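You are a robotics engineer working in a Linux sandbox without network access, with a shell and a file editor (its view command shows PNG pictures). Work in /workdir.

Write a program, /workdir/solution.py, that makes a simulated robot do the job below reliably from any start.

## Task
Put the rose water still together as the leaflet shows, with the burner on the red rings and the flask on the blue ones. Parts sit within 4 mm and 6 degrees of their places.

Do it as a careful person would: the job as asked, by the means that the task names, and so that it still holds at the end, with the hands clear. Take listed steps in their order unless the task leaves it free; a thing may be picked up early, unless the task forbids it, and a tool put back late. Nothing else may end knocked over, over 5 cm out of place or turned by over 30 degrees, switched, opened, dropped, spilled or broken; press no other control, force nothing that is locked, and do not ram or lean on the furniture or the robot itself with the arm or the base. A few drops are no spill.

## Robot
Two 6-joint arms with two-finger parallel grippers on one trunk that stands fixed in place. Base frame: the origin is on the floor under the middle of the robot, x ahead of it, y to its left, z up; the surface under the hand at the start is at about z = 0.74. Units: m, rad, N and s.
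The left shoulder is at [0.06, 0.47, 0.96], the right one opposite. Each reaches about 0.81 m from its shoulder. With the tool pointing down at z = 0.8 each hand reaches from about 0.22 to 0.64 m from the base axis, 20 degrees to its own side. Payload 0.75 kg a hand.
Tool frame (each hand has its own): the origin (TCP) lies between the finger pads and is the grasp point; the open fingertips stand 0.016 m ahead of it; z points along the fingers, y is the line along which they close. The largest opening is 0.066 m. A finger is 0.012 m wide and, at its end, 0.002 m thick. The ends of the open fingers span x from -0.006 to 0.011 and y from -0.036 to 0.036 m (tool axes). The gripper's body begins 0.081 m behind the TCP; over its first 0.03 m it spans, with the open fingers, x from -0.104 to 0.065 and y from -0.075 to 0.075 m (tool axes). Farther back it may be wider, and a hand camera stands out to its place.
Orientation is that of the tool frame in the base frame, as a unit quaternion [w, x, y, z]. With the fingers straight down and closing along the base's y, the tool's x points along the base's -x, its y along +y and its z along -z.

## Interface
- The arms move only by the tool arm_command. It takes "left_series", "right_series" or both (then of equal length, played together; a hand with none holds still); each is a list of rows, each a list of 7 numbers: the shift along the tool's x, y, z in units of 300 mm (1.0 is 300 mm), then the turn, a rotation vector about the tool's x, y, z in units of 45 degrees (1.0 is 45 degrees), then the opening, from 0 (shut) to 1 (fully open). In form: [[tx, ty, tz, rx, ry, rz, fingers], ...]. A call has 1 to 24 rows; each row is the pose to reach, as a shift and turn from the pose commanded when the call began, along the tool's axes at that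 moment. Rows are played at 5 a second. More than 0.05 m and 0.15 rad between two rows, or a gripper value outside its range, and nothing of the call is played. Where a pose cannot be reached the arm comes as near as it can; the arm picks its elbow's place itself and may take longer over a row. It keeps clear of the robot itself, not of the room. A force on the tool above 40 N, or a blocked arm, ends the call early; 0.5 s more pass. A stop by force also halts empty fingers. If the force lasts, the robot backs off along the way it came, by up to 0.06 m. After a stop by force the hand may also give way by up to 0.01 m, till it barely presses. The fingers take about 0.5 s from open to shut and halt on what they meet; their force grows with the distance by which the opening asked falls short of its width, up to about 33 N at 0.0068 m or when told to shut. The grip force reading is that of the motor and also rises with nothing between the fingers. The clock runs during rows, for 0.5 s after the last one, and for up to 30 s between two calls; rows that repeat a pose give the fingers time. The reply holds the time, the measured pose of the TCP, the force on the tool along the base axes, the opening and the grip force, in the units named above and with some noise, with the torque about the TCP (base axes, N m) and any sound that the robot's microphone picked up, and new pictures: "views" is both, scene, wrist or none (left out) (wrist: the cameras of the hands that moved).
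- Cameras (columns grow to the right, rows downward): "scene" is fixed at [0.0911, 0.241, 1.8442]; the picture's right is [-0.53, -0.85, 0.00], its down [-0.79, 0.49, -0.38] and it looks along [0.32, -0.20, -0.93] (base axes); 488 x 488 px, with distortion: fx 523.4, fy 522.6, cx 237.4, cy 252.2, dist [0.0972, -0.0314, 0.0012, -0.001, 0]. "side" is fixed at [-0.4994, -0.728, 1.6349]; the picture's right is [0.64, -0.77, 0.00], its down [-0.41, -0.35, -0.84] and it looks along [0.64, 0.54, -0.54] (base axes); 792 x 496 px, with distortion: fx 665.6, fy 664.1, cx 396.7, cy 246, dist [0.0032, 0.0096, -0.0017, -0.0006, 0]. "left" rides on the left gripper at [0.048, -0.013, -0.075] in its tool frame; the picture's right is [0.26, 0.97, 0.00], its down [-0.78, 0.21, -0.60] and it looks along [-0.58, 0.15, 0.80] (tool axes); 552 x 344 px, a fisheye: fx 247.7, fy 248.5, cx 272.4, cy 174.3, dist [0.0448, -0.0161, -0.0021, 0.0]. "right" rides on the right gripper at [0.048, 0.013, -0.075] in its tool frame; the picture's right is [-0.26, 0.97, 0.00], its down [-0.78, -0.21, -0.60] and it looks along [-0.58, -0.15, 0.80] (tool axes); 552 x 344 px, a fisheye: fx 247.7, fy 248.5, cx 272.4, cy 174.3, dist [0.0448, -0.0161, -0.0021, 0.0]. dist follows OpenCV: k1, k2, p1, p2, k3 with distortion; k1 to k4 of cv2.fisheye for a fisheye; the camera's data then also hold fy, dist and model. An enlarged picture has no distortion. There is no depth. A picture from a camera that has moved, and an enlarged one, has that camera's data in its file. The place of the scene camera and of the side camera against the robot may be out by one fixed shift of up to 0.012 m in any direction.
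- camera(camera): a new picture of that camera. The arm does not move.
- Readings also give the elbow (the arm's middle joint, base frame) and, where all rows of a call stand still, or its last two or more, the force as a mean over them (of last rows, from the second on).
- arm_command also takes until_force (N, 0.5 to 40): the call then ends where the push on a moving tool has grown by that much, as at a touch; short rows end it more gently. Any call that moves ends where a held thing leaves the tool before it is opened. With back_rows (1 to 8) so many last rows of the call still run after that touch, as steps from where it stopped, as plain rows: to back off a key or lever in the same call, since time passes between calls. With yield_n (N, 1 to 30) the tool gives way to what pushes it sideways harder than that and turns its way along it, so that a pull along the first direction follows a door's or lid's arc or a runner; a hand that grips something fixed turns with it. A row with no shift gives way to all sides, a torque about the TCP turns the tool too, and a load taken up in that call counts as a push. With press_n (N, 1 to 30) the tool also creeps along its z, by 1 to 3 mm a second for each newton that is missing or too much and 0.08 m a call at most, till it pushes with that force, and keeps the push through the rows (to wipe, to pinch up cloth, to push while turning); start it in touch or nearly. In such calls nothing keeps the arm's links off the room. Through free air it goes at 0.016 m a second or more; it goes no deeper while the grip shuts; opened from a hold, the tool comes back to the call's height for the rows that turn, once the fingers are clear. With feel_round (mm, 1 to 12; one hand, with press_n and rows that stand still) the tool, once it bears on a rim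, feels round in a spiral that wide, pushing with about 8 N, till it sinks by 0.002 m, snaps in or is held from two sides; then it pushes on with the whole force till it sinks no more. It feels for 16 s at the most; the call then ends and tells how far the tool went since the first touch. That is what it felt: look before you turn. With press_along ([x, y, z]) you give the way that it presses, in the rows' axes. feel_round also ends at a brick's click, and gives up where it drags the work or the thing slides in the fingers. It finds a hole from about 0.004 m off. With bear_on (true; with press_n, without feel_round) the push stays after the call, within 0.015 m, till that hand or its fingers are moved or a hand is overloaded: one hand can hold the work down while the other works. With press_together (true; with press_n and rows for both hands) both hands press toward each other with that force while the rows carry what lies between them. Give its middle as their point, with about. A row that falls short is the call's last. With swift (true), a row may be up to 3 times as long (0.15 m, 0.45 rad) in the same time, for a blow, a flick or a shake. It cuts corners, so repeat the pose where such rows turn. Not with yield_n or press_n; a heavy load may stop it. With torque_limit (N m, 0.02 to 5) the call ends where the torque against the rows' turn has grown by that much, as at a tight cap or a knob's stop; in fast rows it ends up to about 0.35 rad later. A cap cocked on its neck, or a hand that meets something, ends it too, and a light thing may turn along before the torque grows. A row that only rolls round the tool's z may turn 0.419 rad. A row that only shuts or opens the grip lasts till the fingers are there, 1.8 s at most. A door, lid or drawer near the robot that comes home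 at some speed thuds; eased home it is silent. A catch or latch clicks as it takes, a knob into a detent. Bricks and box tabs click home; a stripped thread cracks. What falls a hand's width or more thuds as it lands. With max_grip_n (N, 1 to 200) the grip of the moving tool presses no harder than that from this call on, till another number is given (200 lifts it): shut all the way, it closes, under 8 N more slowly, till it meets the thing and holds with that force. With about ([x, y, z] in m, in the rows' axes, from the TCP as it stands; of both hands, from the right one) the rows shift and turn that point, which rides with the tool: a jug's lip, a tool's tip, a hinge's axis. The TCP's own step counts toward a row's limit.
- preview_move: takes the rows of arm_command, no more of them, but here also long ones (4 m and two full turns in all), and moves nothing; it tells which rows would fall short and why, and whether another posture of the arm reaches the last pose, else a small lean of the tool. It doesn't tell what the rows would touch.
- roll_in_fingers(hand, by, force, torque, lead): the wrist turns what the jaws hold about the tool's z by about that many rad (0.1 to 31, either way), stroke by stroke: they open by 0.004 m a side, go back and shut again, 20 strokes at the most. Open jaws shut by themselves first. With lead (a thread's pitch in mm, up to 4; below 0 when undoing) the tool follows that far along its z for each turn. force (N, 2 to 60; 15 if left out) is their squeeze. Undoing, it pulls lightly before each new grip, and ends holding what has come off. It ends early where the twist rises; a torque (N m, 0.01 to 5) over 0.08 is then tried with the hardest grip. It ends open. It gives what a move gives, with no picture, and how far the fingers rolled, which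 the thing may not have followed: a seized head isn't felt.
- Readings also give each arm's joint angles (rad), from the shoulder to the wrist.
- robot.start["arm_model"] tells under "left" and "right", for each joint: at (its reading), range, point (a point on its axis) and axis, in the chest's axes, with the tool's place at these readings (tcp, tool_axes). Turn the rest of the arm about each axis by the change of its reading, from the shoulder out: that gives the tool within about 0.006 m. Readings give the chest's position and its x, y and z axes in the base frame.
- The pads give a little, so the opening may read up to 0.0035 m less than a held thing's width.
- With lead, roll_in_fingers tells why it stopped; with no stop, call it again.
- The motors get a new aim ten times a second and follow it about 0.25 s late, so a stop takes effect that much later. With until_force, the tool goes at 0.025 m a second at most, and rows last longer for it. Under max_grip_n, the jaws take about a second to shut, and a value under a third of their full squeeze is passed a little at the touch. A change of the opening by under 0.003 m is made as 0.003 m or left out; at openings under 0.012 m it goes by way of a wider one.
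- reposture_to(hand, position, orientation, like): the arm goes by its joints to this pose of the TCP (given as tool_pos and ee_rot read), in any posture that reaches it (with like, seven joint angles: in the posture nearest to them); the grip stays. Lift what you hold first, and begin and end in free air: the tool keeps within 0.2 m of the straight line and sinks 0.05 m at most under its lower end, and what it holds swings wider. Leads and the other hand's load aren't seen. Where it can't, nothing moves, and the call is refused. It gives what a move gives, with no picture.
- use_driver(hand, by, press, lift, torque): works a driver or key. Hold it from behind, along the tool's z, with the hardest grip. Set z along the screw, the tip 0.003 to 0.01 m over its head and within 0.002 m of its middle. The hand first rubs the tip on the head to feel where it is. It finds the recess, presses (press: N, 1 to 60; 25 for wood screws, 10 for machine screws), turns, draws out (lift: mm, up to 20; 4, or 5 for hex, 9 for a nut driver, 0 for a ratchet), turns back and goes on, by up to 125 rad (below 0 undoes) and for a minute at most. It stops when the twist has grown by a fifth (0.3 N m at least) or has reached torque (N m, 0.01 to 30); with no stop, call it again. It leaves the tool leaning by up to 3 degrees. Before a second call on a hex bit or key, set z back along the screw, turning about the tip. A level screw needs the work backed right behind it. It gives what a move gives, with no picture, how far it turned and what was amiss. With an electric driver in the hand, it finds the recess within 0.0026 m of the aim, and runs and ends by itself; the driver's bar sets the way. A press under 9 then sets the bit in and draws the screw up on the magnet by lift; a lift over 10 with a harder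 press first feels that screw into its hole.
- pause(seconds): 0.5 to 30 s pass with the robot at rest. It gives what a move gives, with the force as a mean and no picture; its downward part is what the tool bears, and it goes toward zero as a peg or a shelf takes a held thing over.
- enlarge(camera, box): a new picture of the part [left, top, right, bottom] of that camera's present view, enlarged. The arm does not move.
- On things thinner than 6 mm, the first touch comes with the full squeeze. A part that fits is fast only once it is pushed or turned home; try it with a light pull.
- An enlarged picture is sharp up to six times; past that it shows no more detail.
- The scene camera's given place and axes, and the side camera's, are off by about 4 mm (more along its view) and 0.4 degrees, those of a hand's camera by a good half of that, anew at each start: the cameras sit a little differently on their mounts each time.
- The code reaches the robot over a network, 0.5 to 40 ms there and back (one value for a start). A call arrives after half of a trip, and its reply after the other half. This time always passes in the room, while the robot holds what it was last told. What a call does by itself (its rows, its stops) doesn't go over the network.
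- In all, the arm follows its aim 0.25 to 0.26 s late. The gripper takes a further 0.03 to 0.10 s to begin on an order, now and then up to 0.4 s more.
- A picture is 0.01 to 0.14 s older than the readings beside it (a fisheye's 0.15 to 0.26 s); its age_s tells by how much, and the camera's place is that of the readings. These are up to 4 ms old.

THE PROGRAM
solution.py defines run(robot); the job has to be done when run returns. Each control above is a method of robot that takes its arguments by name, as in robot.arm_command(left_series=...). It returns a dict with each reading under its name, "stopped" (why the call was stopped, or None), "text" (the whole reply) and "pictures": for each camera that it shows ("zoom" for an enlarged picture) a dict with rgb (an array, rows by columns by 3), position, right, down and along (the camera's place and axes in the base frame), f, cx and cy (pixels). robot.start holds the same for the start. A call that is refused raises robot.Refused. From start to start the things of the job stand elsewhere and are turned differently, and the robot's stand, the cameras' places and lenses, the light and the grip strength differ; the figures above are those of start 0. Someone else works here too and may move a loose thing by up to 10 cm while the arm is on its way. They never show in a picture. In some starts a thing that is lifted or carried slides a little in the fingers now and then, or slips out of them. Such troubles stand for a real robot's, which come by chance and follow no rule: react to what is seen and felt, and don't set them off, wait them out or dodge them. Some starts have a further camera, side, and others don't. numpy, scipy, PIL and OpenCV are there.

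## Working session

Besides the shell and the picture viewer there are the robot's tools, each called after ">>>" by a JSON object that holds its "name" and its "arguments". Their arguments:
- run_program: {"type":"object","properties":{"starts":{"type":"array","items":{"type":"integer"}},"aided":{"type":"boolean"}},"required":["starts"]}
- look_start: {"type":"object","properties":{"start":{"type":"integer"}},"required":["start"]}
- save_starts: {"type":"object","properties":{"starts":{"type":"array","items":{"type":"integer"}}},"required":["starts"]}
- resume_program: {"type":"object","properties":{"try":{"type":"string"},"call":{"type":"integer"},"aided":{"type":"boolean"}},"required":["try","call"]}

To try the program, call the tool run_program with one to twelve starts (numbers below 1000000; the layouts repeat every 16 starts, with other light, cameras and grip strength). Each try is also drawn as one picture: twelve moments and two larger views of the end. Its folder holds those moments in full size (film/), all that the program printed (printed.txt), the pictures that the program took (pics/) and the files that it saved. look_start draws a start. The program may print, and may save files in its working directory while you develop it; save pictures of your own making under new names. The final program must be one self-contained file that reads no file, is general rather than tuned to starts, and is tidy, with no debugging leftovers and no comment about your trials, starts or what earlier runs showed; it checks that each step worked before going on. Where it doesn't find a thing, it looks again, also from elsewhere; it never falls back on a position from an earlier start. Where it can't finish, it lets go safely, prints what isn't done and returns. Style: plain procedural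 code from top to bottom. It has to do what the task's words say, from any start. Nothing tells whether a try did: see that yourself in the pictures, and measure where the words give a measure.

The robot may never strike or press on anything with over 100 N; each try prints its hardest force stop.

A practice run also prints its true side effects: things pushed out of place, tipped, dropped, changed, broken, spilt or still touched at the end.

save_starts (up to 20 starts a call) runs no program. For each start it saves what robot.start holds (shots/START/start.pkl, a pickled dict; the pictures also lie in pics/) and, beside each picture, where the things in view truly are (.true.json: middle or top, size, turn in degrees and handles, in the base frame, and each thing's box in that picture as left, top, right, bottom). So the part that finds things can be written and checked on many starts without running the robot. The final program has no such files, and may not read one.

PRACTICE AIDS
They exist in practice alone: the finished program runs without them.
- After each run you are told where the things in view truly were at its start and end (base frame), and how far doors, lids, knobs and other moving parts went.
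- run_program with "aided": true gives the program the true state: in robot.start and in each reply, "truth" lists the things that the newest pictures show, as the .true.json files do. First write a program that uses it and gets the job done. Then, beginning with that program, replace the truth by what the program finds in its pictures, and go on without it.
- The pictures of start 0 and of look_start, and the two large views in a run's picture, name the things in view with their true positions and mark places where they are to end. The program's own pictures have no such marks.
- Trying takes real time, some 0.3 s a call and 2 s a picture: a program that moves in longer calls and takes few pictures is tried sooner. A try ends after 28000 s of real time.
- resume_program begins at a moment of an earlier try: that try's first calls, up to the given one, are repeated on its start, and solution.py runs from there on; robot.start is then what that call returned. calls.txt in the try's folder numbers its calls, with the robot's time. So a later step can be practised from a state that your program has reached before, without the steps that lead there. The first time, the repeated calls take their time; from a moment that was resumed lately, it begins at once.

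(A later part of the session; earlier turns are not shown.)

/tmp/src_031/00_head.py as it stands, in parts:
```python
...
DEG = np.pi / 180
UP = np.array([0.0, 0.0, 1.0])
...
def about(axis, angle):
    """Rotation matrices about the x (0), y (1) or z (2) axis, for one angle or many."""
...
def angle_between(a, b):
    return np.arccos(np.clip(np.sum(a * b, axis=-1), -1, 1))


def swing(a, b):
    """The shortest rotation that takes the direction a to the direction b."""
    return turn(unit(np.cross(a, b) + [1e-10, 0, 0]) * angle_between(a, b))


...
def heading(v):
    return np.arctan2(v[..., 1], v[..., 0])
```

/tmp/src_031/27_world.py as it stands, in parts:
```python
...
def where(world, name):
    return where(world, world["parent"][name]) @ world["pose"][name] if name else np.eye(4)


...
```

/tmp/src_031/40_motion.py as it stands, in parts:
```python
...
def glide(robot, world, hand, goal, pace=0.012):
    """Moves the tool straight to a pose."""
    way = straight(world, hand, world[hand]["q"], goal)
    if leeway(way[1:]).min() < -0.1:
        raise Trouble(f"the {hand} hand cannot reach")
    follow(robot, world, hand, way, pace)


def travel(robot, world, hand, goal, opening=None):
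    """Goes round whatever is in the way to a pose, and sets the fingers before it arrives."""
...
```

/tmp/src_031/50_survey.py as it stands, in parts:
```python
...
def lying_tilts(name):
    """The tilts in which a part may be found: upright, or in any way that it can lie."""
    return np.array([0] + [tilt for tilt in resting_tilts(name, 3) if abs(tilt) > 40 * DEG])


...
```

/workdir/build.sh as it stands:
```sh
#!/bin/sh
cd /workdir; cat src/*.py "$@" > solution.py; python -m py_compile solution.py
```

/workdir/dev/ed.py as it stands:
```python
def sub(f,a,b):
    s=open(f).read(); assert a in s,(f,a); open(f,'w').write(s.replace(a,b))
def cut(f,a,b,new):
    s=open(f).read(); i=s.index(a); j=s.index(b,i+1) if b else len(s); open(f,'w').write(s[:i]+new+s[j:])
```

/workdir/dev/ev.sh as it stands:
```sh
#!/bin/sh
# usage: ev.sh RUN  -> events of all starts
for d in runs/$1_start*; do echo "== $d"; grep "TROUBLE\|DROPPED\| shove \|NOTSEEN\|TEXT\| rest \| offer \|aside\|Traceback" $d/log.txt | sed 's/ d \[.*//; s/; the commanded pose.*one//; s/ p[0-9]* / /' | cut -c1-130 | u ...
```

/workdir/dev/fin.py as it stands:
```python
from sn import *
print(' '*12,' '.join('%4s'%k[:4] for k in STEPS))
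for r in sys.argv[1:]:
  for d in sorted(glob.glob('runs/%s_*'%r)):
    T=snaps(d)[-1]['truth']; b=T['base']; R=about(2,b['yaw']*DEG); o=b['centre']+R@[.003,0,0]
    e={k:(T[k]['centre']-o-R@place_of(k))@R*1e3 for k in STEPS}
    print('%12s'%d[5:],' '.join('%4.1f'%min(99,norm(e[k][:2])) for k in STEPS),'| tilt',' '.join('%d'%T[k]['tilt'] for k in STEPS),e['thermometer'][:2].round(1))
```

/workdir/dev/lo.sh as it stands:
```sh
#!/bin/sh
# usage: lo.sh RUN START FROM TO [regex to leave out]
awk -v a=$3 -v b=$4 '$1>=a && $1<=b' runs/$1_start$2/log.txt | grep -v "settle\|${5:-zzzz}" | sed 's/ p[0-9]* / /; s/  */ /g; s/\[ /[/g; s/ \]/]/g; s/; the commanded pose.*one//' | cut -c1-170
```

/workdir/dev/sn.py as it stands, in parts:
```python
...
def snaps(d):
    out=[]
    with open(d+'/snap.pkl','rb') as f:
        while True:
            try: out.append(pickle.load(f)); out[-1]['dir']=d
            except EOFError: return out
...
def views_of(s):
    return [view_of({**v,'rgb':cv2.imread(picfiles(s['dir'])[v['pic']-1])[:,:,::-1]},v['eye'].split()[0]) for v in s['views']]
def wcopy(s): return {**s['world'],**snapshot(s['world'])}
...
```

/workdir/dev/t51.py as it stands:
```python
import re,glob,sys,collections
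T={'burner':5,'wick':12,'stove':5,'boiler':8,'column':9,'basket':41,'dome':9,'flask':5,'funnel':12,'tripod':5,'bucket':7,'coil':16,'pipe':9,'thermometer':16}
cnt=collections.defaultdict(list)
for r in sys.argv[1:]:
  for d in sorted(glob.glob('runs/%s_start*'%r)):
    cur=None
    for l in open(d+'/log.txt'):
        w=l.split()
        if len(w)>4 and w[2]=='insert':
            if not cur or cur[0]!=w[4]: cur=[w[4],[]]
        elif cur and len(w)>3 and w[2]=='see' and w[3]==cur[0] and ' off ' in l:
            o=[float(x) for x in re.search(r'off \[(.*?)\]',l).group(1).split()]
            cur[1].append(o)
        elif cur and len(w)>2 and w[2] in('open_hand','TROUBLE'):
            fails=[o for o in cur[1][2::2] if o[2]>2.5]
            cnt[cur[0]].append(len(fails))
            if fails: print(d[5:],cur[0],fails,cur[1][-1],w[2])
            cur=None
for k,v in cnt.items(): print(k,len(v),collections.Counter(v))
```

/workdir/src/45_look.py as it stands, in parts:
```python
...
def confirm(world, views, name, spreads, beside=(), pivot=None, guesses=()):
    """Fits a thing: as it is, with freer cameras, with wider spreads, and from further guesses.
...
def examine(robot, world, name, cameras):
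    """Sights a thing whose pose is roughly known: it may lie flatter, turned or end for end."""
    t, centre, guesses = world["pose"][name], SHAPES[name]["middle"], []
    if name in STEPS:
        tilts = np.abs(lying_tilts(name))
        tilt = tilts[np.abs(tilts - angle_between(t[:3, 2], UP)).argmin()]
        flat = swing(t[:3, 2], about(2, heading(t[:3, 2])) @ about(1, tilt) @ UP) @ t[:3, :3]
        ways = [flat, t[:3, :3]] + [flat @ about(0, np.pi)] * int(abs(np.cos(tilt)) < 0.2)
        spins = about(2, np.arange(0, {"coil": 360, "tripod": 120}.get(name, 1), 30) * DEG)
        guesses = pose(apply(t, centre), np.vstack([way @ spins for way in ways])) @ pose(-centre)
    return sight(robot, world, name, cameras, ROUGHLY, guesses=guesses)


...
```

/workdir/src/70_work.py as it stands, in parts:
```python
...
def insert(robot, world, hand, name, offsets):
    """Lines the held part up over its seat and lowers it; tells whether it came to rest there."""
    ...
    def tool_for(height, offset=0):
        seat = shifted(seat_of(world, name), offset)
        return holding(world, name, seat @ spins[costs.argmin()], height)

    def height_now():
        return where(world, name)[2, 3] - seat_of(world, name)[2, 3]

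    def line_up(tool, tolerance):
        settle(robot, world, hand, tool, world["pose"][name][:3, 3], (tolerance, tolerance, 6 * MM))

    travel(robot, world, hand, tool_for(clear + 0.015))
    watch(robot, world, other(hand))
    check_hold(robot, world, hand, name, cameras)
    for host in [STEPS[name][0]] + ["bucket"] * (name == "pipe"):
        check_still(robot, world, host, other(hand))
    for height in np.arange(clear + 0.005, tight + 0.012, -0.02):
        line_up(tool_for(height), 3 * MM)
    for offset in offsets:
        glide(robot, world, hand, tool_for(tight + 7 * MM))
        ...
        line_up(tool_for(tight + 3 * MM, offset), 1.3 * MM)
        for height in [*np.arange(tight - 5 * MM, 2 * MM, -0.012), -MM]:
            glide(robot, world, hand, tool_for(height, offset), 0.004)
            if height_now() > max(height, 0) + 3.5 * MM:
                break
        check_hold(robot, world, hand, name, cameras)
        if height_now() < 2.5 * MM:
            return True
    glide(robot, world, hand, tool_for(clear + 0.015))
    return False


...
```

>>> {"name": "run_program", "arguments": {"starts": [174,186,145,153,149,137,134,195,199,200], "aided": true}}

```text
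start 174: the program ran to its end; ended at 1153 s after 729 calls; force stops 0; side effects: none; picture: runs/032_start174/film.png
truly, at the start (base frame, m): still base middle [0.455, 0.098, 0.751], turned 176.0 degrees; spirit burner middle [0.325, 0.262, 0.767], turned 30.0 degrees; wick holder middle [0.464, 0.298, 0.765], turned -21.0 degrees; stove ring middle [0.294, 0.421, 0.783], turned 45.0 degrees; copper boiler middle [0.604, 0.44, 0.778], turned 120.0 degrees; brass column middle [0.406, 0.46, 0.776], turned -130.0 degrees; petal basket middle [0.468, 0.364, 0.777], turned 97.0 degrees; onion dome middle [0.464, 0.232, 0.779], turned -123.0 degrees; blue flask middle [0.436, -0.168, 0.775], turned -122.0 degrees; small funnel middle [0.33, -0.214, 0.767], turned -24.0 degrees; tripod middle [0.53, -0.368, 0.795], turned -160.0 degrees; cooling bucket middle [0.335, -0.051, 0.775], turned -168.0 degrees; cooling coil middle [0.454, -0.257, 0.801], turned 167.0 degrees; swan neck pipe middle [0.543, -0.22, 0.797], turned -87.0 degrees; thermometer middle [0.283, -0.334, 0.754], turned -62.0 degrees; cooler board middle [0.433, -0.269, 0.771], turned -87.0 degrees
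truly, at the end (base frame, m): still base middle [0.442, 0.076, 0.751], turned 169.0 degrees; spirit burner middle [0.504, 0.065, 0.773], turned 130.0 degrees; wick holder middle [0.504, 0.065, 0.793], turned -111.0 degrees; stove ring middle [0.504, 0.064, 0.789], turned -114.0 degrees; copper boiler middle [0.505, 0.064, 0.847], turned 83.0 degrees; brass column middle [0.505, 0.063, 0.896], turned 97.0 degrees; petal basket middle [0.505, 0.063, 0.909], turned -5.0 degrees; onion dome middle [0.505, 0.063, 0.943], turned -74.0 degrees; blue flask middle [0.374, 0.09, 0.781], turned -48.0 degrees; small funnel middle [0.374, 0.09, 0.811], turned 97.0 degrees; tripod middle [0.373, 0.09, 0.801], turned -71.0 degrees; cooling bucket middle [0.372, 0.089, 0.875], turned -160.0 degrees; cooling coil middle [0.372, 0.09, 0.884], turned -81.0 degrees; swan neck pipe middle [0.439, 0.077, 0.967], turned 169.0 degrees; thermometer middle [0.504, 0.064, 1.01], turned 77.0 degrees
Looking again, as the right hand cannot reach.
Looking again, as the pipe is not seen where it should be.
Looking again, as the pipe is not seen where it should be.
The still is put together.
calls 729 real 1857 cpu 364 rss 409

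start 186: the program ran to its end; ended at 931 s after 696 calls; force stops 0; side effects: none; picture: runs/032_start186/film.png
truly, at the start (base frame, m): still base middle [0.536, 0.052, 0.751], turned 28.0 degrees; spirit burner middle [0.424, 0.261, 0.767], turned -92.0 degrees; wick holder middle [0.494, 0.44, 0.765], turned 88.0 degrees; stove ring middle [0.398, 0.42, 0.783], turned 33.0 degrees; copper boiler middle [0.634, 0.398, 0.782], turned 155.0 degrees; brass column middle [0.508, 0.345, 0.776], turned -92.0 degrees; petal basket middle [0.519, 0.254, 0.777], turned -92.0 degrees; onion dome middle [0.624, 0.249, 0.779], turned -53.0 degrees; blue flask middle [0.415, -0.146, 0.775], turned 155.0 degrees; small funnel middle [0.438, -0.237, 0.769], turned -90.0 degrees; tripod middle [0.662, -0.371, 0.795], turned 100.0 degrees; cooling bucket middle [0.543, -0.17, 0.785], turned -90.0 degrees; cooling coil middle [0.512, -0.325, 0.801], turned 6.0 degrees; swan neck pipe middle [0.65, -0.219, 0.797], turned -90.0 degrees; thermometer middle [0.387, -0.334, 0.754], turned -121.0 degrees; boiler board middle [0.533, 0.349, 0.752], turned -92.0 degrees
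truly, at the end (base frame, m): still base middle [0.483, -0.013, 0.751], turned 18.0 degrees; spirit burner middle [0.422, -0.033, 0.773], turned 162.0 degrees; wick holder middle [0.423, -0.032, 0.793], turned -58.0 degrees; stove ring middle [0.423, -0.032, 0.789], turned -138.0 degrees; copper boiler middle [0.422, -0.033, 0.847], turned 105.0 degrees; brass column middle [0.422, -0.033, 0.896], turned 168.0 degrees; petal basket middle [0.423, -0.033, 0.909], turned -167.0 degrees; onion dome middle [0.422, -0.031, 0.943], turned -79.0 degrees; blue flask middle [0.549, 0.009, 0.781], turned 126.0 degrees; small funnel middle [0.55, 0.009, 0.811], turned 30.0 degrees; tripod middle [0.549, 0.009, 0.801], turned 138.0 degrees; cooling bucket middle [0.549, 0.009, 0.875], turned -31.0 degrees; cooling coil middle [0.549, 0.009, 0.884], turned 91.0 degrees; swan neck pipe middle [0.486, -0.011, 0.967], turned 18.0 degrees; thermometer middle [0.422, -0.031, 1.01], turned -65.0 degrees
The still is put together.
calls 696 real 1580 cpu 236 rss 419

start 145: the program ran to its end; ended at 708 s after 527 calls; force stops 0; side effects: none; picture: runs/032_start145/film.png
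truly, at the start (base frame, m): still base middle [0.437, 0.058, 0.751], turned -90.0 degrees; spirit burner middle [0.304, 0.273, 0.767], turned -81.0 degrees; wick holder middle [0.28, 0.47, 0.755], turned 53.0 degrees; stove ring middle [0.353, 0.445, 0.783], turned -95.0 degrees; copper boiler middle [0.544, 0.424, 0.782], turned 129.0 degrees; brass column middle [0.363, 0.349, 0.776], turned 116.0 degrees; petal basket middle [0.412, 0.264, 0.777], turned -95.0 degrees; onion dome middle [0.514, 0.285, 0.779], turned -95.0 degrees; blue flask middle [0.245, -0.183, 0.759], turned 82.0 degrees; small funnel middle [0.331, -0.103, 0.757], turned 112.0 degrees; tripod middle [0.503, -0.354, 0.795], turned -90.0 degrees; cooling bucket middle [0.458, -0.153, 0.785], turned 123.0 degrees; cooling coil middle [0.39, -0.276, 0.801], turned 122.0 degrees; swan neck pipe middle [0.55, -0.219, 0.797], turned -90.0 degrees; thermometer middle [0.388, -0.39, 0.764], turned -140.0 degrees; boiler board middle [0.43, 0.358, 0.752], turned -95.0 degrees
truly, at the end (base frame, m): still base middle [0.437, 0.058, 0.751], turned -90.0 degrees; spirit burner middle [0.438, 0.122, 0.773], turned -91.0 degrees; wick holder middle [0.437, 0.122, 0.793], turned 26.0 degrees; stove ring middle [0.437, 0.122, 0.789], turned 106.0 degrees; copper boiler middle [0.437, 0.122, 0.847], turned 89.0 degrees; brass column middle [0.438, 0.121, 0.896], turned -149.0 degrees; petal basket middle [0.438, 0.121, 0.909], turned -107.0 degrees; onion dome middle [0.438, 0.121, 0.943], turned -120.0 degrees; blue flask middle [0.437, -0.011, 0.781], turned -22.0 degrees; small funnel middle [0.437, -0.011, 0.811], turned 110.0 degrees; tripod middle [0.437, -0.013, 0.801], turned -90.0 degrees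; cooling bucket middle [0.436, -0.013, 0.875], turned 129.0 degrees; cooling coil middle [0.436, -0.013, 0.884], turned -129.0 degrees; swan neck pipe middle [0.437, 0.054, 0.967], turned -90.0 degrees; thermometer middle [0.438, 0.121, 1.01], turned 1.0 degrees
The still is put together.
calls 527 real 1329 cpu 189 rss 356

start 153: the program ran to its end; ended at 745 s after 552 calls; force stops 0; side effects: none; picture: runs/032_start153/film.png
truly, at the start (base frame, m): still base middle [0.39, 0.078, 0.751], turned -162.0 degrees; spirit burner middle [0.28, 0.312, 0.763], turned -62.0 degrees; wick holder middle [0.433, 0.401, 0.765], turned 43.0 degrees; stove ring middle [0.348, 0.45, 0.783], turned -171.0 degrees; copper boiler middle [0.563, 0.4, 0.782], turned 134.0 degrees; brass column middle [0.417, 0.334, 0.776], turned -91.0 degrees; petal basket middle [0.431, 0.244, 0.777], turned -91.0 degrees; onion dome middle [0.548, 0.239, 0.779], turned -127.0 degrees; blue flask middle [0.292, -0.074, 0.76], turned 176.0 degrees; small funnel middle [0.317, -0.179, 0.767], turned 107.0 degrees; tripod middle [0.413, -0.384, 0.795], turned -169.0 degrees; cooling bucket middle [0.427, -0.17, 0.785], turned -93.0 degrees; cooling coil middle [0.293, -0.463, 0.771], turned -3.0 degrees; swan neck pipe middle [0.532, -0.224, 0.797], turned -93.0 degrees; thermometer middle [0.475, -0.296, 0.764], turned -100.0 degrees; boiler board middle [0.442, 0.339, 0.752], turned -91.0 degrees
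truly, at the end (base frame, m): still base middle [0.39, 0.078, 0.751], turned -162.0 degrees; spirit burner middle [0.451, 0.098, 0.773], turned 70.0 degrees; wick holder middle [0.451, 0.097, 0.793], turned 66.0 degrees; stove ring middle [0.452, 0.098, 0.789], turned -95.0 degrees; copper boiler middle [0.452, 0.097, 0.847], turned 94.0 degrees; brass column middle [0.452, 0.098, 0.896], turned -118.0 degrees; petal basket middle [0.452, 0.097, 0.909], turned -110.0 degrees; onion dome middle [0.451, 0.097, 0.943], turned -143.0 degrees; blue flask middle [0.324, 0.056, 0.781], turned -113.0 degrees; small funnel middle [0.325, 0.056, 0.811], turned -131.0 degrees; tripod middle [0.324, 0.054, 0.801], turned -162.0 degrees; cooling bucket middle [0.324, 0.054, 0.875], turned -54.0 degrees; cooling coil middle [0.325, 0.054, 0.884], turned 135.0 degrees; swan neck pipe middle [0.388, 0.075, 0.967], turned -161.0 degrees; thermometer middle [0.451, 0.097, 1.01], turned 17.0 degrees; cooler board middle [0.418, -0.262, 0.771], turned -93.0 degrees
Looking again, as the basket is not seen where it should be.
The still is put together.
calls 552 real 1364 cpu 210 rss 426

start 149: the program ran to its end; ended at 689 s after 517 calls; force stops 0; side effects: none; picture: runs/032_start149/film.png
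truly, at the start (base frame, m): still base middle [0.467, 0.031, 0.751], turned -95.0 degrees; spirit burner middle [0.27, 0.263, 0.764], turned -110.0 degrees; wick holder middle [0.584, 0.386, 0.75], turned 91.0 degrees; stove ring middle [0.361, 0.452, 0.783], turned 80.0 degrees; copper boiler middle [0.571, 0.481, 0.779], turned 35.0 degrees; brass column middle [0.414, 0.337, 0.776], turned 7.0 degrees; petal basket middle [0.419, 0.262, 0.777], turned -85.0 degrees; onion dome middle [0.502, 0.35, 0.779], turned 44.0 degrees; blue flask middle [0.333, -0.102, 0.768], turned 73.0 degrees; small funnel middle [0.318, -0.223, 0.768], turned 27.0 degrees; tripod middle [0.433, -0.37, 0.795], turned -95.0 degrees; cooling bucket middle [0.409, -0.23, 0.785], turned -149.0 degrees; cooling coil middle [0.349, -0.479, 0.771], turned -178.0 degrees; swan neck pipe middle [0.531, -0.235, 0.797], turned -93.0 degrees; thermometer middle [0.284, -0.282, 0.764], turned -160.0 degrees; cooler board middle [0.417, -0.272, 0.771], turned -93.0 degrees
truly, at the end (base frame, m): still base middle [0.467, 0.031, 0.751], turned -95.0 degrees; wick holder middle [0.472, 0.094, 0.793], turned 96.0 degrees; stove ring middle [0.471, 0.095, 0.789], turned -73.0 degrees; copper boiler middle [0.472, 0.095, 0.847], turned -17.0 degrees; brass column middle [0.472, 0.095, 0.896], turned -120.0 degrees; petal basket middle [0.472, 0.095, 0.909], turned 169.0 degrees; onion dome middle [0.473, 0.094, 0.943], turned 16.0 degrees; blue flask middle [0.461, -0.039, 0.781], turned 48.0 degrees; small funnel middle [0.461, -0.039, 0.811], turned -76.0 degrees; tripod middle [0.461, -0.039, 0.801], turned -95.0 degrees; cooling bucket middle [0.46, -0.039, 0.875], turned -116.0 degrees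; cooling coil middle [0.46, -0.039, 0.884], turned 9.0 degrees; swan neck pipe middle [0.467, 0.028, 0.967], turned -96.0 degrees; thermometer middle [0.474, 0.095, 1.01], turned 119.0 degrees
The still is put together.
calls 517 real 1283 cpu 168 rss 355

start 137: the program ran to its end; ended at 743 s after 565 calls; force stops 0; side effects: none; picture: runs/032_start137/film.png
truly, at the start (base frame, m): still base middle [0.39, 0.077, 0.751], turned -162.0 degrees; spirit burner middle [0.28, 0.312, 0.763], turned -62.0 degrees; wick holder middle [0.433, 0.401, 0.765], turned 43.0 degrees; stove ring middle [0.349, 0.45, 0.783], turned -171.0 degrees; copper boiler middle [0.563, 0.4, 0.782], turned 134.0 degrees; brass column middle [0.417, 0.334, 0.776], turned -91.0 degrees; petal basket middle [0.431, 0.244, 0.777], turned -91.0 degrees; onion dome middle [0.548, 0.239, 0.779], turned -127.0 degrees; blue flask middle [0.292, -0.074, 0.76], turned 176.0 degrees; small funnel middle [0.317, -0.179, 0.767], turned 107.0 degrees; tripod middle [0.413, -0.384, 0.795], turned -169.0 degrees; cooling bucket middle [0.427, -0.17, 0.785], turned -93.0 degrees; cooling coil middle [0.293, -0.463, 0.771], turned -3.0 degrees; swan neck pipe middle [0.532, -0.224, 0.797], turned -93.0 degrees; thermometer middle [0.474, -0.297, 0.764], turned -100.0 degrees; boiler board middle [0.442, 0.339, 0.752], turned -91.0 degrees
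truly, at the end (base frame, m): still base middle [0.39, 0.077, 0.751], turned -162.0 degrees; spirit burner middle [0.451, 0.098, 0.773], turned 63.0 degrees; wick holder middle [0.452, 0.097, 0.793], turned 117.0 degrees; stove ring middle [0.451, 0.098, 0.789], turned 36.0 degrees; copper boiler middle [0.451, 0.099, 0.847], turned 107.0 degrees; brass column middle [0.451, 0.098, 0.896], turned -106.0 degrees; petal basket middle [0.452, 0.098, 0.909], turned -101.0 degrees; onion dome middle [0.452, 0.098, 0.943], turned -146.0 degrees; blue flask middle [0.324, 0.055, 0.781], turned -118.0 degrees; small funnel middle [0.324, 0.055, 0.811], turned -137.0 degrees; tripod middle [0.324, 0.054, 0.801], turned -162.0 degrees; cooling bucket middle [0.325, 0.054, 0.875], turned -55.0 degrees; cooling coil middle [0.325, 0.055, 0.884], turned 132.0 degrees; swan neck pipe middle [0.389, 0.077, 0.967], turned -161.0 degrees; thermometer middle [0.452, 0.099, 1.01], turned 152.0 degrees; cooler board middle [0.418, -0.262, 0.771], turned -93.0 degrees
Looking again, as the thermometer cannot be seated as it is held.
The still is put together.
calls 565 real 1358 cpu 176 rss 438

start 134: the program ran to its end; ended at 781 s after 549 calls; force stops 0; side effects: none; picture: runs/032_start134/film.png
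truly, at the start (base frame, m): still base middle [0.398, 0.043, 0.751], turned 173.0 degrees; spirit burner middle [0.326, 0.252, 0.767], turned -90.0 degrees; wick holder middle [0.338, 0.353, 0.765], turned 92.0 degrees; stove ring middle [0.384, 0.465, 0.783], turned 93.0 degrees; copper boiler middle [0.588, 0.39, 0.78], turned 31.0 degrees; brass column middle [0.399, 0.359, 0.776], turned 13.0 degrees; petal basket middle [0.443, 0.28, 0.777], turned 164.0 degrees; onion dome middle [0.525, 0.262, 0.779], turned -77.0 degrees; blue flask middle [0.357, -0.161, 0.775], turned -127.0 degrees; small funnel middle [0.337, -0.084, 0.757], turned -41.0 degrees; tripod middle [0.498, -0.378, 0.795], turned 127.0 degrees; cooling bucket middle [0.443, -0.17, 0.785], turned -90.0 degrees; cooling coil middle [0.37, -0.343, 0.801], turned 108.0 degrees; swan neck pipe middle [0.55, -0.219, 0.797], turned -90.0 degrees; thermometer middle [0.284, -0.311, 0.754], turned 175.0 degrees; boiler board middle [0.43, 0.345, 0.752], turned -90.0 degrees
truly, at the end (base frame, m): still base middle [0.398, 0.043, 0.751], turned 173.0 degrees; spirit burner middle [0.46, 0.035, 0.773], turned 17.0 degrees; wick holder middle [0.46, 0.036, 0.793], turned 11.0 degrees; stove ring middle [0.462, 0.034, 0.789], turned 156.0 degrees; copper boiler middle [0.462, 0.034, 0.847], turned -9.0 degrees; brass column middle [0.462, 0.035, 0.896], turned 90.0 degrees; petal basket middle [0.462, 0.035, 0.909], turned 68.0 degrees; onion dome middle [0.461, 0.034, 0.943], turned -144.0 degrees; blue flask middle [0.328, 0.051, 0.781], turned -29.0 degrees; small funnel middle [0.328, 0.051, 0.811], turned -56.0 degrees; tripod middle [0.328, 0.052, 0.801], turned -66.0 degrees; cooling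 bucket middle [0.328, 0.051, 0.875], turned -59.0 degrees; cooling coil middle [0.328, 0.052, 0.884], turned -118.0 degrees; swan neck pipe middle [0.395, 0.043, 0.967], turned 173.0 degrees; thermometer middle [0.461, 0.034, 1.01], turned 91.0 degrees
Looking again, as stopped in row 8 (right hand): the held thing left the tool; the commanded pose is now the measured one.
The still is put together.
calls 549 real 1419 cpu 230 rss 417

start 195: the program ran to its end; ended at 752 s after 562 calls; force stops 0; side effects: none; picture: runs/032_start195/film.png
truly, at the start (base frame, m): still base middle [0.539, 0.042, 0.751], turned -91.0 degrees; spirit burner middle [0.384, 0.254, 0.767], turned -91.0 degrees; wick holder middle [0.33, 0.247, 0.755], turned -7.0 degrees; stove ring middle [0.402, 0.466, 0.783], turned -151.0 degrees; copper boiler middle [0.559, 0.476, 0.782], turned 140.0 degrees; brass column middle [0.574, 0.361, 0.776], turned 6.0 degrees; petal basket middle [0.462, 0.321, 0.777], turned -174.0 degrees; onion dome middle [0.579, 0.277, 0.779], turned -91.0 degrees; blue flask middle [0.361, -0.155, 0.775], turned -11.0 degrees; small funnel middle [0.335, -0.237, 0.757], turned 133.0 degrees; tripod middle [0.476, -0.278, 0.795], turned -10.0 degrees; cooling bucket middle [0.366, -0.058, 0.775], turned -148.0 degrees; cooling coil middle [0.384, -0.476, 0.771], turned 1.0 degrees; swan neck pipe middle [0.6, -0.219, 0.797], turned -90.0 degrees; thermometer middle [0.706, -0.314, 0.755], turned 33.0 degrees; boiler board middle [0.491, 0.344, 0.752], turned -91.0 degrees
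truly, at the end (base frame, m): still base middle [0.471, 0.039, 0.751], turned -72.0 degrees; spirit burner middle [0.451, 0.1, 0.773], turned -111.0 degrees; wick holder middle [0.451, 0.101, 0.793], turned 100.0 degrees; stove ring middle [0.452, 0.101, 0.789], turned -88.0 degrees; copper boiler middle [0.451, 0.101, 0.847], turned 89.0 degrees; brass column middle [0.451, 0.102, 0.896], turned -26.0 degrees; petal basket middle [0.45, 0.102, 0.909], turned 159.0 degrees; onion dome middle [0.451, 0.101, 0.943], turned -112.0 degrees; blue flask middle [0.493, -0.027, 0.781], turned 55.0 degrees; small funnel middle [0.493, -0.027, 0.811], turned -176.0 degrees; tripod middle [0.493, -0.027, 0.801], turned 47.0 degrees; cooling bucket middle [0.493, -0.027, 0.875], turned -140.0 degrees; cooling coil middle [0.493, -0.027, 0.884], turned 119.0 degrees; swan neck pipe middle [0.472, 0.037, 0.967], turned -72.0 degrees; thermometer middle [0.451, 0.101, 1.01], turned 153.0 degrees
The still is put together.
calls 562 real 1411 cpu 198 rss 406

start 199: the program ran to its end; ended at 691 s after 549 calls; force stops 0; side effects: none; picture: runs/032_start199/film.png
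truly, at the start (base frame, m): still base middle [0.487, 0.091, 0.751], turned -69.0 degrees; spirit burner middle [0.471, 0.47, 0.767], turned -104.0 degrees; wick holder middle [0.305, 0.433, 0.765], turned 121.0 degrees; stove ring middle [0.352, 0.536, 0.781], turned 124.0 degrees; copper boiler middle [0.581, 0.468, 0.782], turned 79.0 degrees; brass column middle [0.397, 0.388, 0.776], turned -30.0 degrees; petal basket middle [0.428, 0.293, 0.777], turned -90.0 degrees; onion dome middle [0.508, 0.332, 0.779], turned 35.0 degrees; blue flask middle [0.366, -0.116, 0.775], turned -36.0 degrees; small funnel middle [0.288, 0.014, 0.757], turned -150.0 degrees; tripod middle [0.541, -0.33, 0.795], turned 91.0 degrees; cooling bucket middle [0.443, -0.12, 0.785], turned -90.0 degrees; cooling coil middle [0.367, -0.345, 0.801], turned -19.0 degrees; swan neck pipe middle [0.55, -0.169, 0.797], turned -90.0 degrees; thermometer middle [0.502, -0.208, 0.764], turned -39.0 degrees; boiler board middle [0.438, 0.388, 0.752], turned -90.0 degrees
truly, at the end (base frame, m): still base middle [0.427, 0.08, 0.751], turned -67.0 degrees; spirit burner middle [0.401, 0.14, 0.773], turned -129.0 degrees; wick holder middle [0.401, 0.14, 0.793], turned 77.0 degrees; stove ring middle [0.401, 0.139, 0.789], turned 129.0 degrees; copper boiler middle [0.401, 0.14, 0.847], turned 42.0 degrees; brass column middle [0.4, 0.14, 0.896], turned -60.0 degrees; petal basket middle [0.4, 0.139, 0.909], turned -112.0 degrees; onion dome middle [0.4, 0.139, 0.943], turned 2.0 degrees; blue flask middle [0.453, 0.015, 0.781], turned 18.0 degrees; small funnel middle [0.453, 0.015, 0.811], turned -67.0 degrees; tripod middle [0.453, 0.015, 0.801], turned 173.0 degrees; cooling bucket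 middle [0.452, 0.015, 0.875], turned -83.0 degrees; cooling coil middle [0.452, 0.016, 0.884], turned -73.0 degrees; swan neck pipe middle [0.426, 0.078, 0.967], turned -67.0 degrees; thermometer middle [0.4, 0.139, 1.01], turned 46.0 degrees
Looking again, as the base is not seen where it should be.
The still is put together.
calls 549 real 1285 cpu 173 rss 416

start 200: the program ran to its end; ended at 646 s after 499 calls; force stops 0; side effects: none; picture: runs/032_start200/film.png
truly, at the start (base frame, m): still base middle [0.478, 0.051, 0.751], turned -90.0 degrees; spirit burner middle [0.312, 0.237, 0.767], turned 18.0 degrees; wick holder middle [0.437, 0.445, 0.765], turned -115.0 degrees; stove ring middle [0.36, 0.493, 0.78], turned 106.0 degrees; copper boiler middle [0.579, 0.424, 0.782], turned 64.0 degrees; brass column middle [0.385, 0.349, 0.776], turned 100.0 degrees; petal basket middle [0.421, 0.245, 0.777], turned -91.0 degrees; onion dome middle [0.502, 0.295, 0.779], turned -56.0 degrees; blue flask middle [0.384, -0.133, 0.775], turned -22.0 degrees; small funnel middle [0.314, -0.104, 0.757], turned -177.0 degrees; tripod middle [0.328, -0.252, 0.795], turned 57.0 degrees; cooling bucket middle [0.48, -0.17, 0.785], turned -81.0 degrees; cooling coil middle [0.483, -0.351, 0.801], turned 61.0 degrees; swan neck pipe middle [0.55, -0.219, 0.797], turned -90.0 degrees; thermometer middle [0.298, -0.353, 0.764], turned 58.0 degrees; boiler board middle [0.433, 0.34, 0.752], turned -91.0 degrees
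truly, at the end (base frame, m): still base middle [0.478, 0.051, 0.751], turned -90.0 degrees; spirit burner middle [0.479, 0.116, 0.773], turned -90.0 degrees; wick holder middle [0.479, 0.116, 0.793], turned 100.0 degrees; stove ring middle [0.479, 0.115, 0.789], turned -10.0 degrees; copper boiler middle [0.479, 0.115, 0.847], turned 30.0 degrees; brass column middle [0.479, 0.115, 0.896], turned -33.0 degrees; petal basket middle [0.48, 0.115, 0.909], turned 180.0 degrees; onion dome middle [0.48, 0.116, 0.943], turned -79.0 degrees; blue flask middle [0.478, -0.018, 0.781], turned -21.0 degrees; small funnel middle [0.478, -0.018, 0.811], turned -107.0 degrees; tripod middle [0.479, -0.019, 0.801], turned 149.0 degrees; cooling bucket middle [0.479, -0.018, 0.875], turned -63.0 degrees; cooling coil middle [0.479, -0.018, 0.884], turned 171.0 degrees; swan neck pipe middle [0.479, 0.05, 0.967], turned -90.0 degrees; thermometer middle [0.479, 0.117, 1.01], turned -161.0 degrees
The still is put together.
calls 499 real 1231 cpu 160 rss 356
```

```bash
cd /workdir; cp -r src /tmp/src_032; python dev/fin.py 032; python dev/t51.py 032 | grep -v "Counter({0: [0-9]*})" | cut -c1-200; dev/ev.sh 032 14
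```

```text
             burn wick stov boil colu bask dome flas funn trip buck coil pipe ther
032_start134  1.5  1.7  1.3  1.3  0.5  0.5  1.3  0.7  0.7  0.7  0.7  0.7  0.4  1.3 | tilt 0 0 0 0 0 0 0 0 0 0 0 0 0 0 [0.4 1.3]
032_start137  1.2  1.2  1.2  2.2  1.2  1.7  1.7  0.7  0.7  1.5  2.1  1.6  2.1  2.5 | tilt 0 0 0 0 0 0 0 0 0 0 0 0 0 0 [-1.8 -1.8]
032_start145  1.0  0.0  0.0  0.0  1.4  1.4  1.4  1.0  1.0  1.0  1.4  1.4  1.0  1.4 | tilt 0 0 0 0 0 0 0 0 0 0 0 0 0 0 [1. 1.]
032_start149  0.9  1.0  1.6  0.6  0.6  0.6  0.9  0.3  0.3  0.3  0.9  0.9  0.3  1.4 | tilt 0 0 0 0 0 0 0 0 0 0 0 0 0 0 [-0.4  1.4]
032_start153  0.3  0.8  1.2  1.4  1.2  1.4  0.8  0.7  1.6  2.4  2.4  2.8  2.2  0.8 | tilt 0 0 0 0 0 0 0 0 0 0 0 0 0 0 [0.1 0.8]
032_start174  1.5  1.5  0.9  0.3  0.8  0.8  0.8  1.0  1.0  0.7  1.3  1.4  0.4  0.9 | tilt 0 0 0 0 0 0 0 0 0 0 0 0 0 0 [ 0.8 -0.1]
032_start186  0.3  1.2  1.2  0.3  0.3  0.9  1.8  0.7  0.6  0.7  0.7  0.7  1.1  1.8 | tilt 0 0 0 0 0 0 0 0 0 0 0 0 0 0 [0.4 1.7]
032_start195  0.3  1.2  1.4  1.2  2.1  2.5  1.2  0.7  0.7  0.7  0.7  0.7  0.9  1.2 | tilt 0 0 0 0 0 0 0 0 0 0 0 0 0 0 [-1.1  0.1]
032_start199  1.5  1.5  1.0  1.5  2.3  2.0  2.0  1.5  1.5  1.5  2.4  2.4  2.3  2.0 | tilt 0 0 0 0 0 0 0 0 0 0 0 0 0 0 [-0.9 -1.8]
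032_start200  1.4  1.4  1.0  1.0  1.0  2.0  2.2  1.0  1.0  1.0  1.4  1.4  2.2  2.2 | tilt 0 0 0 0 0 0 0 0 0 0 0 0 0 0 [-2.  1.]
032_start137 dome [[0.2, -0.6, 4.7]] [-0.3, -1.1, -0.2] open_hand
032_start149 dome [[0.2, -0.3, 2.7]] [0.3, -0.4, 0.7] open_hand
032_start174 stove [[1.0, -0.7, 4.8]] [-0.3, -0.9, 0.3] open_hand
032_start195 flask [[1.3, 0.4, 3.6]] [0.0, -0.5, 0.7] open_hand
stove 10 Counter({0: 9, 1: 1})
dome 10 Counter({0: 8, 1: 2})
flask 10 Counter({0: 9, 1: 1})
== runs/032_start134
329 TEXT ['stopped in row 8 (right hand): the held thing left the tool']
329 TROUBLE in play stopped in row 8 (right hand): the held thing left the tool
== runs/032_start137
479 TROUBLE in insert the thermometer cannot be seated as it is held
== runs/032_start145
257  PLAN flask  right w40 lean 10 rest  at [ 243. -190.  760.] tilt 91
264  PLAN flask  right w18 lean 15 rest  at [ 243. -189.  760.] tilt 92
== runs/032_start149
== runs/032_start153
199   NOTSEEN basket l0.06/176
200   NOTSEEN basket l0.07/176
200 TROUBLE in lose the basket is not seen where it should be
== runs/032_start174
510 TROUBLE in insert the right hand cannot reach
523   NOTSEEN pipe r0.18/102
523 TROUBLE in lose the pipe is not seen where it should be
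570   NOTSEEN pipe r0.21/206
571 TROUBLE in lose the pipe is not seen where it should be
600   NOTSEEN pipe l0.14/202 r0.09/206
602   NOTSEEN pipe r0.08/206 l0.15/202
604   NOTSEEN pipe l0.14/202 r0.08/206
== runs/032_start186
== runs/032_start195
== runs/032_start199
45   NOTSEEN base l0.11/512
45 TROUBLE in lose the base is not seen where it should be
== runs/032_start200
```

```bash
cd /workdir && dev/lo.sh 032 174 482 524 glide | cut -c1-170; echo; dev/lo.sh 032 137 462 482 glide | cut -c1-170
```

```text
485 see coil r0.48/127 l0.53/89 d [-0.5 0.5 0.3] [-0.6 -0.1 0.2] hands 0.1 0.4 off [-0.3 -0.6 18.9] 0.4 err [4.3 0.9 -0.3] tilt 0/1
490 see coil r0.56/113 l0.44/57 d [-1. -0.3 0.6] [0.6 -1.5 0.1] hands 0.0 0.2 off [1.6 4.2 0.7] 1.9 err [4.8 2.2 -0.4] tilt 2/1
490 open_hand right
495 see coil r0.52/118 l0.48/70 d [-0.3 -0.4 -0.] [0.4 -0.6 -0.3] hands 0.1 0.2 off [1.9 4. 0.7] 2.5 err [5.6 1.7 -0.4] tilt 3/0
495 DONE coil err [5.6 1.7 -0.4] tilt 3/0 lost real 1245 cpu 170
495 PLAN pipe right w10 lean 61 at [550. -219. 799.] tilt 0
495 approach right pipe
498 around right [0. -0.5 -1.8 -0.1 7.1 0.3]
499 see pipe r0.78/102 d [-0.1 -0.7 2.3] [0.5 0.7 0.3] hands 0.0 0.1 err [7.1 0.3 3.8] tilt 1/0
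499 GRASP pipe right tilt 61 w 0.01 q [0.1 0.9 1.2 1.1 1.4 -1.9]
501 see pipe r0.75/86 d [-0.2 0.5 -1.2] [0.5 -0.5 -0.] hands 0.0 0.1 err [7. 0.9 2.6] tilt 1/0
508 width 8.7 of 10 33.1
508 lift right pipe
510 see pipe r0.75/59 d [1.3 -1.4 -0.4] [-0.8 -0.6 0.1] hands 0.0 0.1 err [6.9 -0.2 -0.1] tilt 1/2
510 insert right pipe
510 TROUBLE in insert the right hand cannot reach
510 free_hand left
511 free_hand right
512 lift right pipe
514 see pipe r0.71/60 d [0.4 -0. -0.4] [-0.1 0. -0.1] hands 0.0 0.0 err [6.7 -1.5 0.8] tilt 1/2
514 set_down right pipe
516 around right [-0.4 -0.6 0.1 2.2 4.9 4.1]
517 see pipe r0.83/61 d [-1. 0.2 -0.1] [-0. 0.5 0.3] hands 0.1 0.5 err [7.2 -2.4 0.2] tilt 28/28
519 open_hand right
523 NOTSEEN pipe r0.18/102 d [0. 0. 0.] [0. 0. 0.] hands 0.0 0.0 err [2. -10.5 40.4] tilt 27/94
523 TROUBLE in lose the pipe is not seen where it should be
523 free_hand left
524 free_hand right

464 see pipe r0.74/144 l0.82/206 d [0.3 0.1 -0.7] [0.1 0. 0.] hands 0.2 0.2 off [-0.4 0.5 0.1] 0.3 err [22.1 8.9 2.5] tilt 0/0
464 DONE pipe err [22.1 8.9 2.5] tilt 0/0 lost real 1185 cpu 157
464 PLAN thermometer right w30 lean 7 at [507. -290. 766.] tilt 55
464 approach right thermometer
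468 around right [-0.1 0.2 0.1 -0.6 0.5 0.4]
469 see thermometer r0.58/50 d [-3. 1.1 -2.4] [4. 26.9 1.8] hands 0.0 4.4 err [26.3 8.2 2.8] tilt 28/0
469 PLAN thermometer right w30 lean 18 at [504. -289. 763.] tilt 28
469 approach right thermometer
471 around right [-1.2 1.5 0.9 -0.5 10.1 4.3]
472 see thermometer r0.50/53 d [-1.2 1.2 0.1] [-4.5 0.6 -2.3] hands 0.0 0.0 err [19.3 12.8 4.] tilt 27/0
472 GRASP thermometer right tilt 45 w 0.03 q [0.4 0.7 1.5 0.1 1.2 -2.7]
474 see thermometer r0.51/53 d [-0.1 0. -0.1] [0.2 0.6 0.] hands 0.0 0.6 err [18.5 13.2 2.7] tilt 26/0
477 width 28.7 of 30 32.8
477 lift right thermometer
479 see thermometer r0.57/46 d [2.2 -0.4 2.2] [-0.7 -22.7 0.8] hands 0.0 0.0 err [21.9 11.4 -3.] tilt 4/4
479 insert right thermometer
479 TROUBLE in insert the thermometer cannot be seated as it is held
479 free_hand left
480 free_hand right
481 lift right thermometer
```

```bash
cd /workdir/src && python - <<'EOF'
import sys; sys.path.insert(0,'../dev')
from ed import *
cut('45_look.py','''        tilts = np.abs(lying_tilts(name))
''','''        spins = about(2, np.arange(0, {"coil"''','''        tilts, ways = np.unique(np.abs(lying_tilts(name))), [t[:3, :3]]
        for tilt in tilts[np.abs(tilts - angle_between(t[:3, 2], UP)) < 65 * DEG]:
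            flat = swing(t[:3, 2], about(2, heading(t[:3, 2])) @ about(1, tilt) @ UP) @ t[:3, :3]
            ways += [flat] + [flat @ about(0, np.pi)] * int(abs(np.cos(tilt)) < 0.2)
''')
sub('70_work.py','travel(robot, world, hand, tool_for(clear + 0.015))','travel(robot, world, hand, tool_for(clear + 0.012))')
sub('70_work.py','glide(robot, world, hand, tool_for(clear + 0.015))','glide(robot, world, hand, tool_for(clear + 0.012))')
EOF
sed -n '/^def examine(/,/^def examine_all/p' 45_look.py; cd ..; cat > dev/t55.py <<'EOF'
# replays every examine() snapshot with the present code; prints those whose tilt is wrong
from sn import *
import sn,vz
G=examine.__globals__
bad=tot=0
for d in sys.argv[1:]:
  for s in snaps(d):
    if s['kind']=='confirm' and s['name'] in('thermometer','funnel','wick','dome') and 0<len(s['guesses'])<10:
        w=wcopy(s); V=views_of(s); n=s['name']
        if w['parent'][n]: continue
        G['sight']=lambda robot,world,name,cams,spreads,pivot=None,guesses=(): confirm(world,V,name,spreads,s['beside'],pivot,guesses)
        t0=angle_between(where(w,n)[:3,2],UP)/DEG; tr=s['truth'][n]['tilt']
        m=examine(None,w,n,None); t1=angle_between(where(w,n)[:3,2],UP)/DEG; tot+=1
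        if abs(t0-tr)>10 or abs(t1-tr)>8: print(d[5:],s['n'],n,'tilt %.0f -> %.0f true %d  match %.2f'%(t0,t1,tr,m))
print(tot)
EOF
(timeout 560 python dev/t55.py runs/032_start1[3-5]* > /tmp/a.txt &  timeout 560 python dev/t55.py runs/032_start1[7-9]* runs/032_start2* > /tmp/b.txt; wait); cat /tmp/a.txt /tmp/b.txt
```

```text
def examine(robot, world, name, cameras):
    """Sights a thing whose pose is roughly known: it may lie flatter, turned or end for end."""
    t, centre, guesses = world["pose"][name], SHAPES[name]["middle"], []
    if name in STEPS:
        tilts, ways = np.unique(np.abs(lying_tilts(name))), [t[:3, :3]]
        for tilt in tilts[np.abs(tilts - angle_between(t[:3, 2], UP)) < 65 * DEG]:
            flat = swing(t[:3, 2], about(2, heading(t[:3, 2])) @ about(1, tilt) @ UP) @ t[:3, :3]
            ways += [flat] + [flat @ about(0, np.pi)] * int(abs(np.cos(tilt)) < 0.2)
        spins = about(2, np.arange(0, {"coil": 360, "tripod": 120}.get(name, 1), 30) * DEG)
        guesses = pose(apply(t, centre), np.vstack([way @ spins for way in ways])) @ pose(-centre)
    return sight(robot, world, name, cameras, ROUGHLY, guesses=guesses)


def examine_all_round(robot, world, name, cameras):
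032_start137 40 thermometer tilt 28 -> 1 true 0  match 0.79
032_start137 469 thermometer tilt 55 -> 28 true 0  match 0.58
032_start137 472 thermometer tilt 27 -> 4 true 0  match 0.74
032_start145 38 thermometer tilt 12 -> 0 true 0  match 0.89
032_start149 27 wick tilt 86 -> 70 true 70  match 0.78
48
032_start174 37 thermometer tilt 4 -> 9 true 0  match 0.80
032_start186 36 funnel tilt 15 -> 1 true 0  match 0.89
032_start195 24 wick tilt 12 -> 1 true 0  match 0.79
032_start195 37 funnel tilt 7 -> 18 true 18  match 0.92
032_start200 35 thermometer tilt 11 -> 2 true 0  match 0.90
66
```

```bash
cd /workdir && ./build.sh && awk 'length>100' solution.py | wc -l; wc -l solution.py; grep -n "truth\|open(\|pickle\|print(" solution.py; python -m pyflakes solution.py 2>&1 | head; cp -r src /tmp/src_033
```

```text
0
2338 solution.py
2324:            print(f"Looking again, as {trouble}.")
2331:                print(f"The {hand} hand is not clear, as {trouble}.")
2334:        print("Not done; these parts are not in place:", ", ".join(left_out))
2336:        print("The still is put together.")
2338:        print("All parts were put in place, but the last look did not confirm it.")
python3.13: No module named pyflakes
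```

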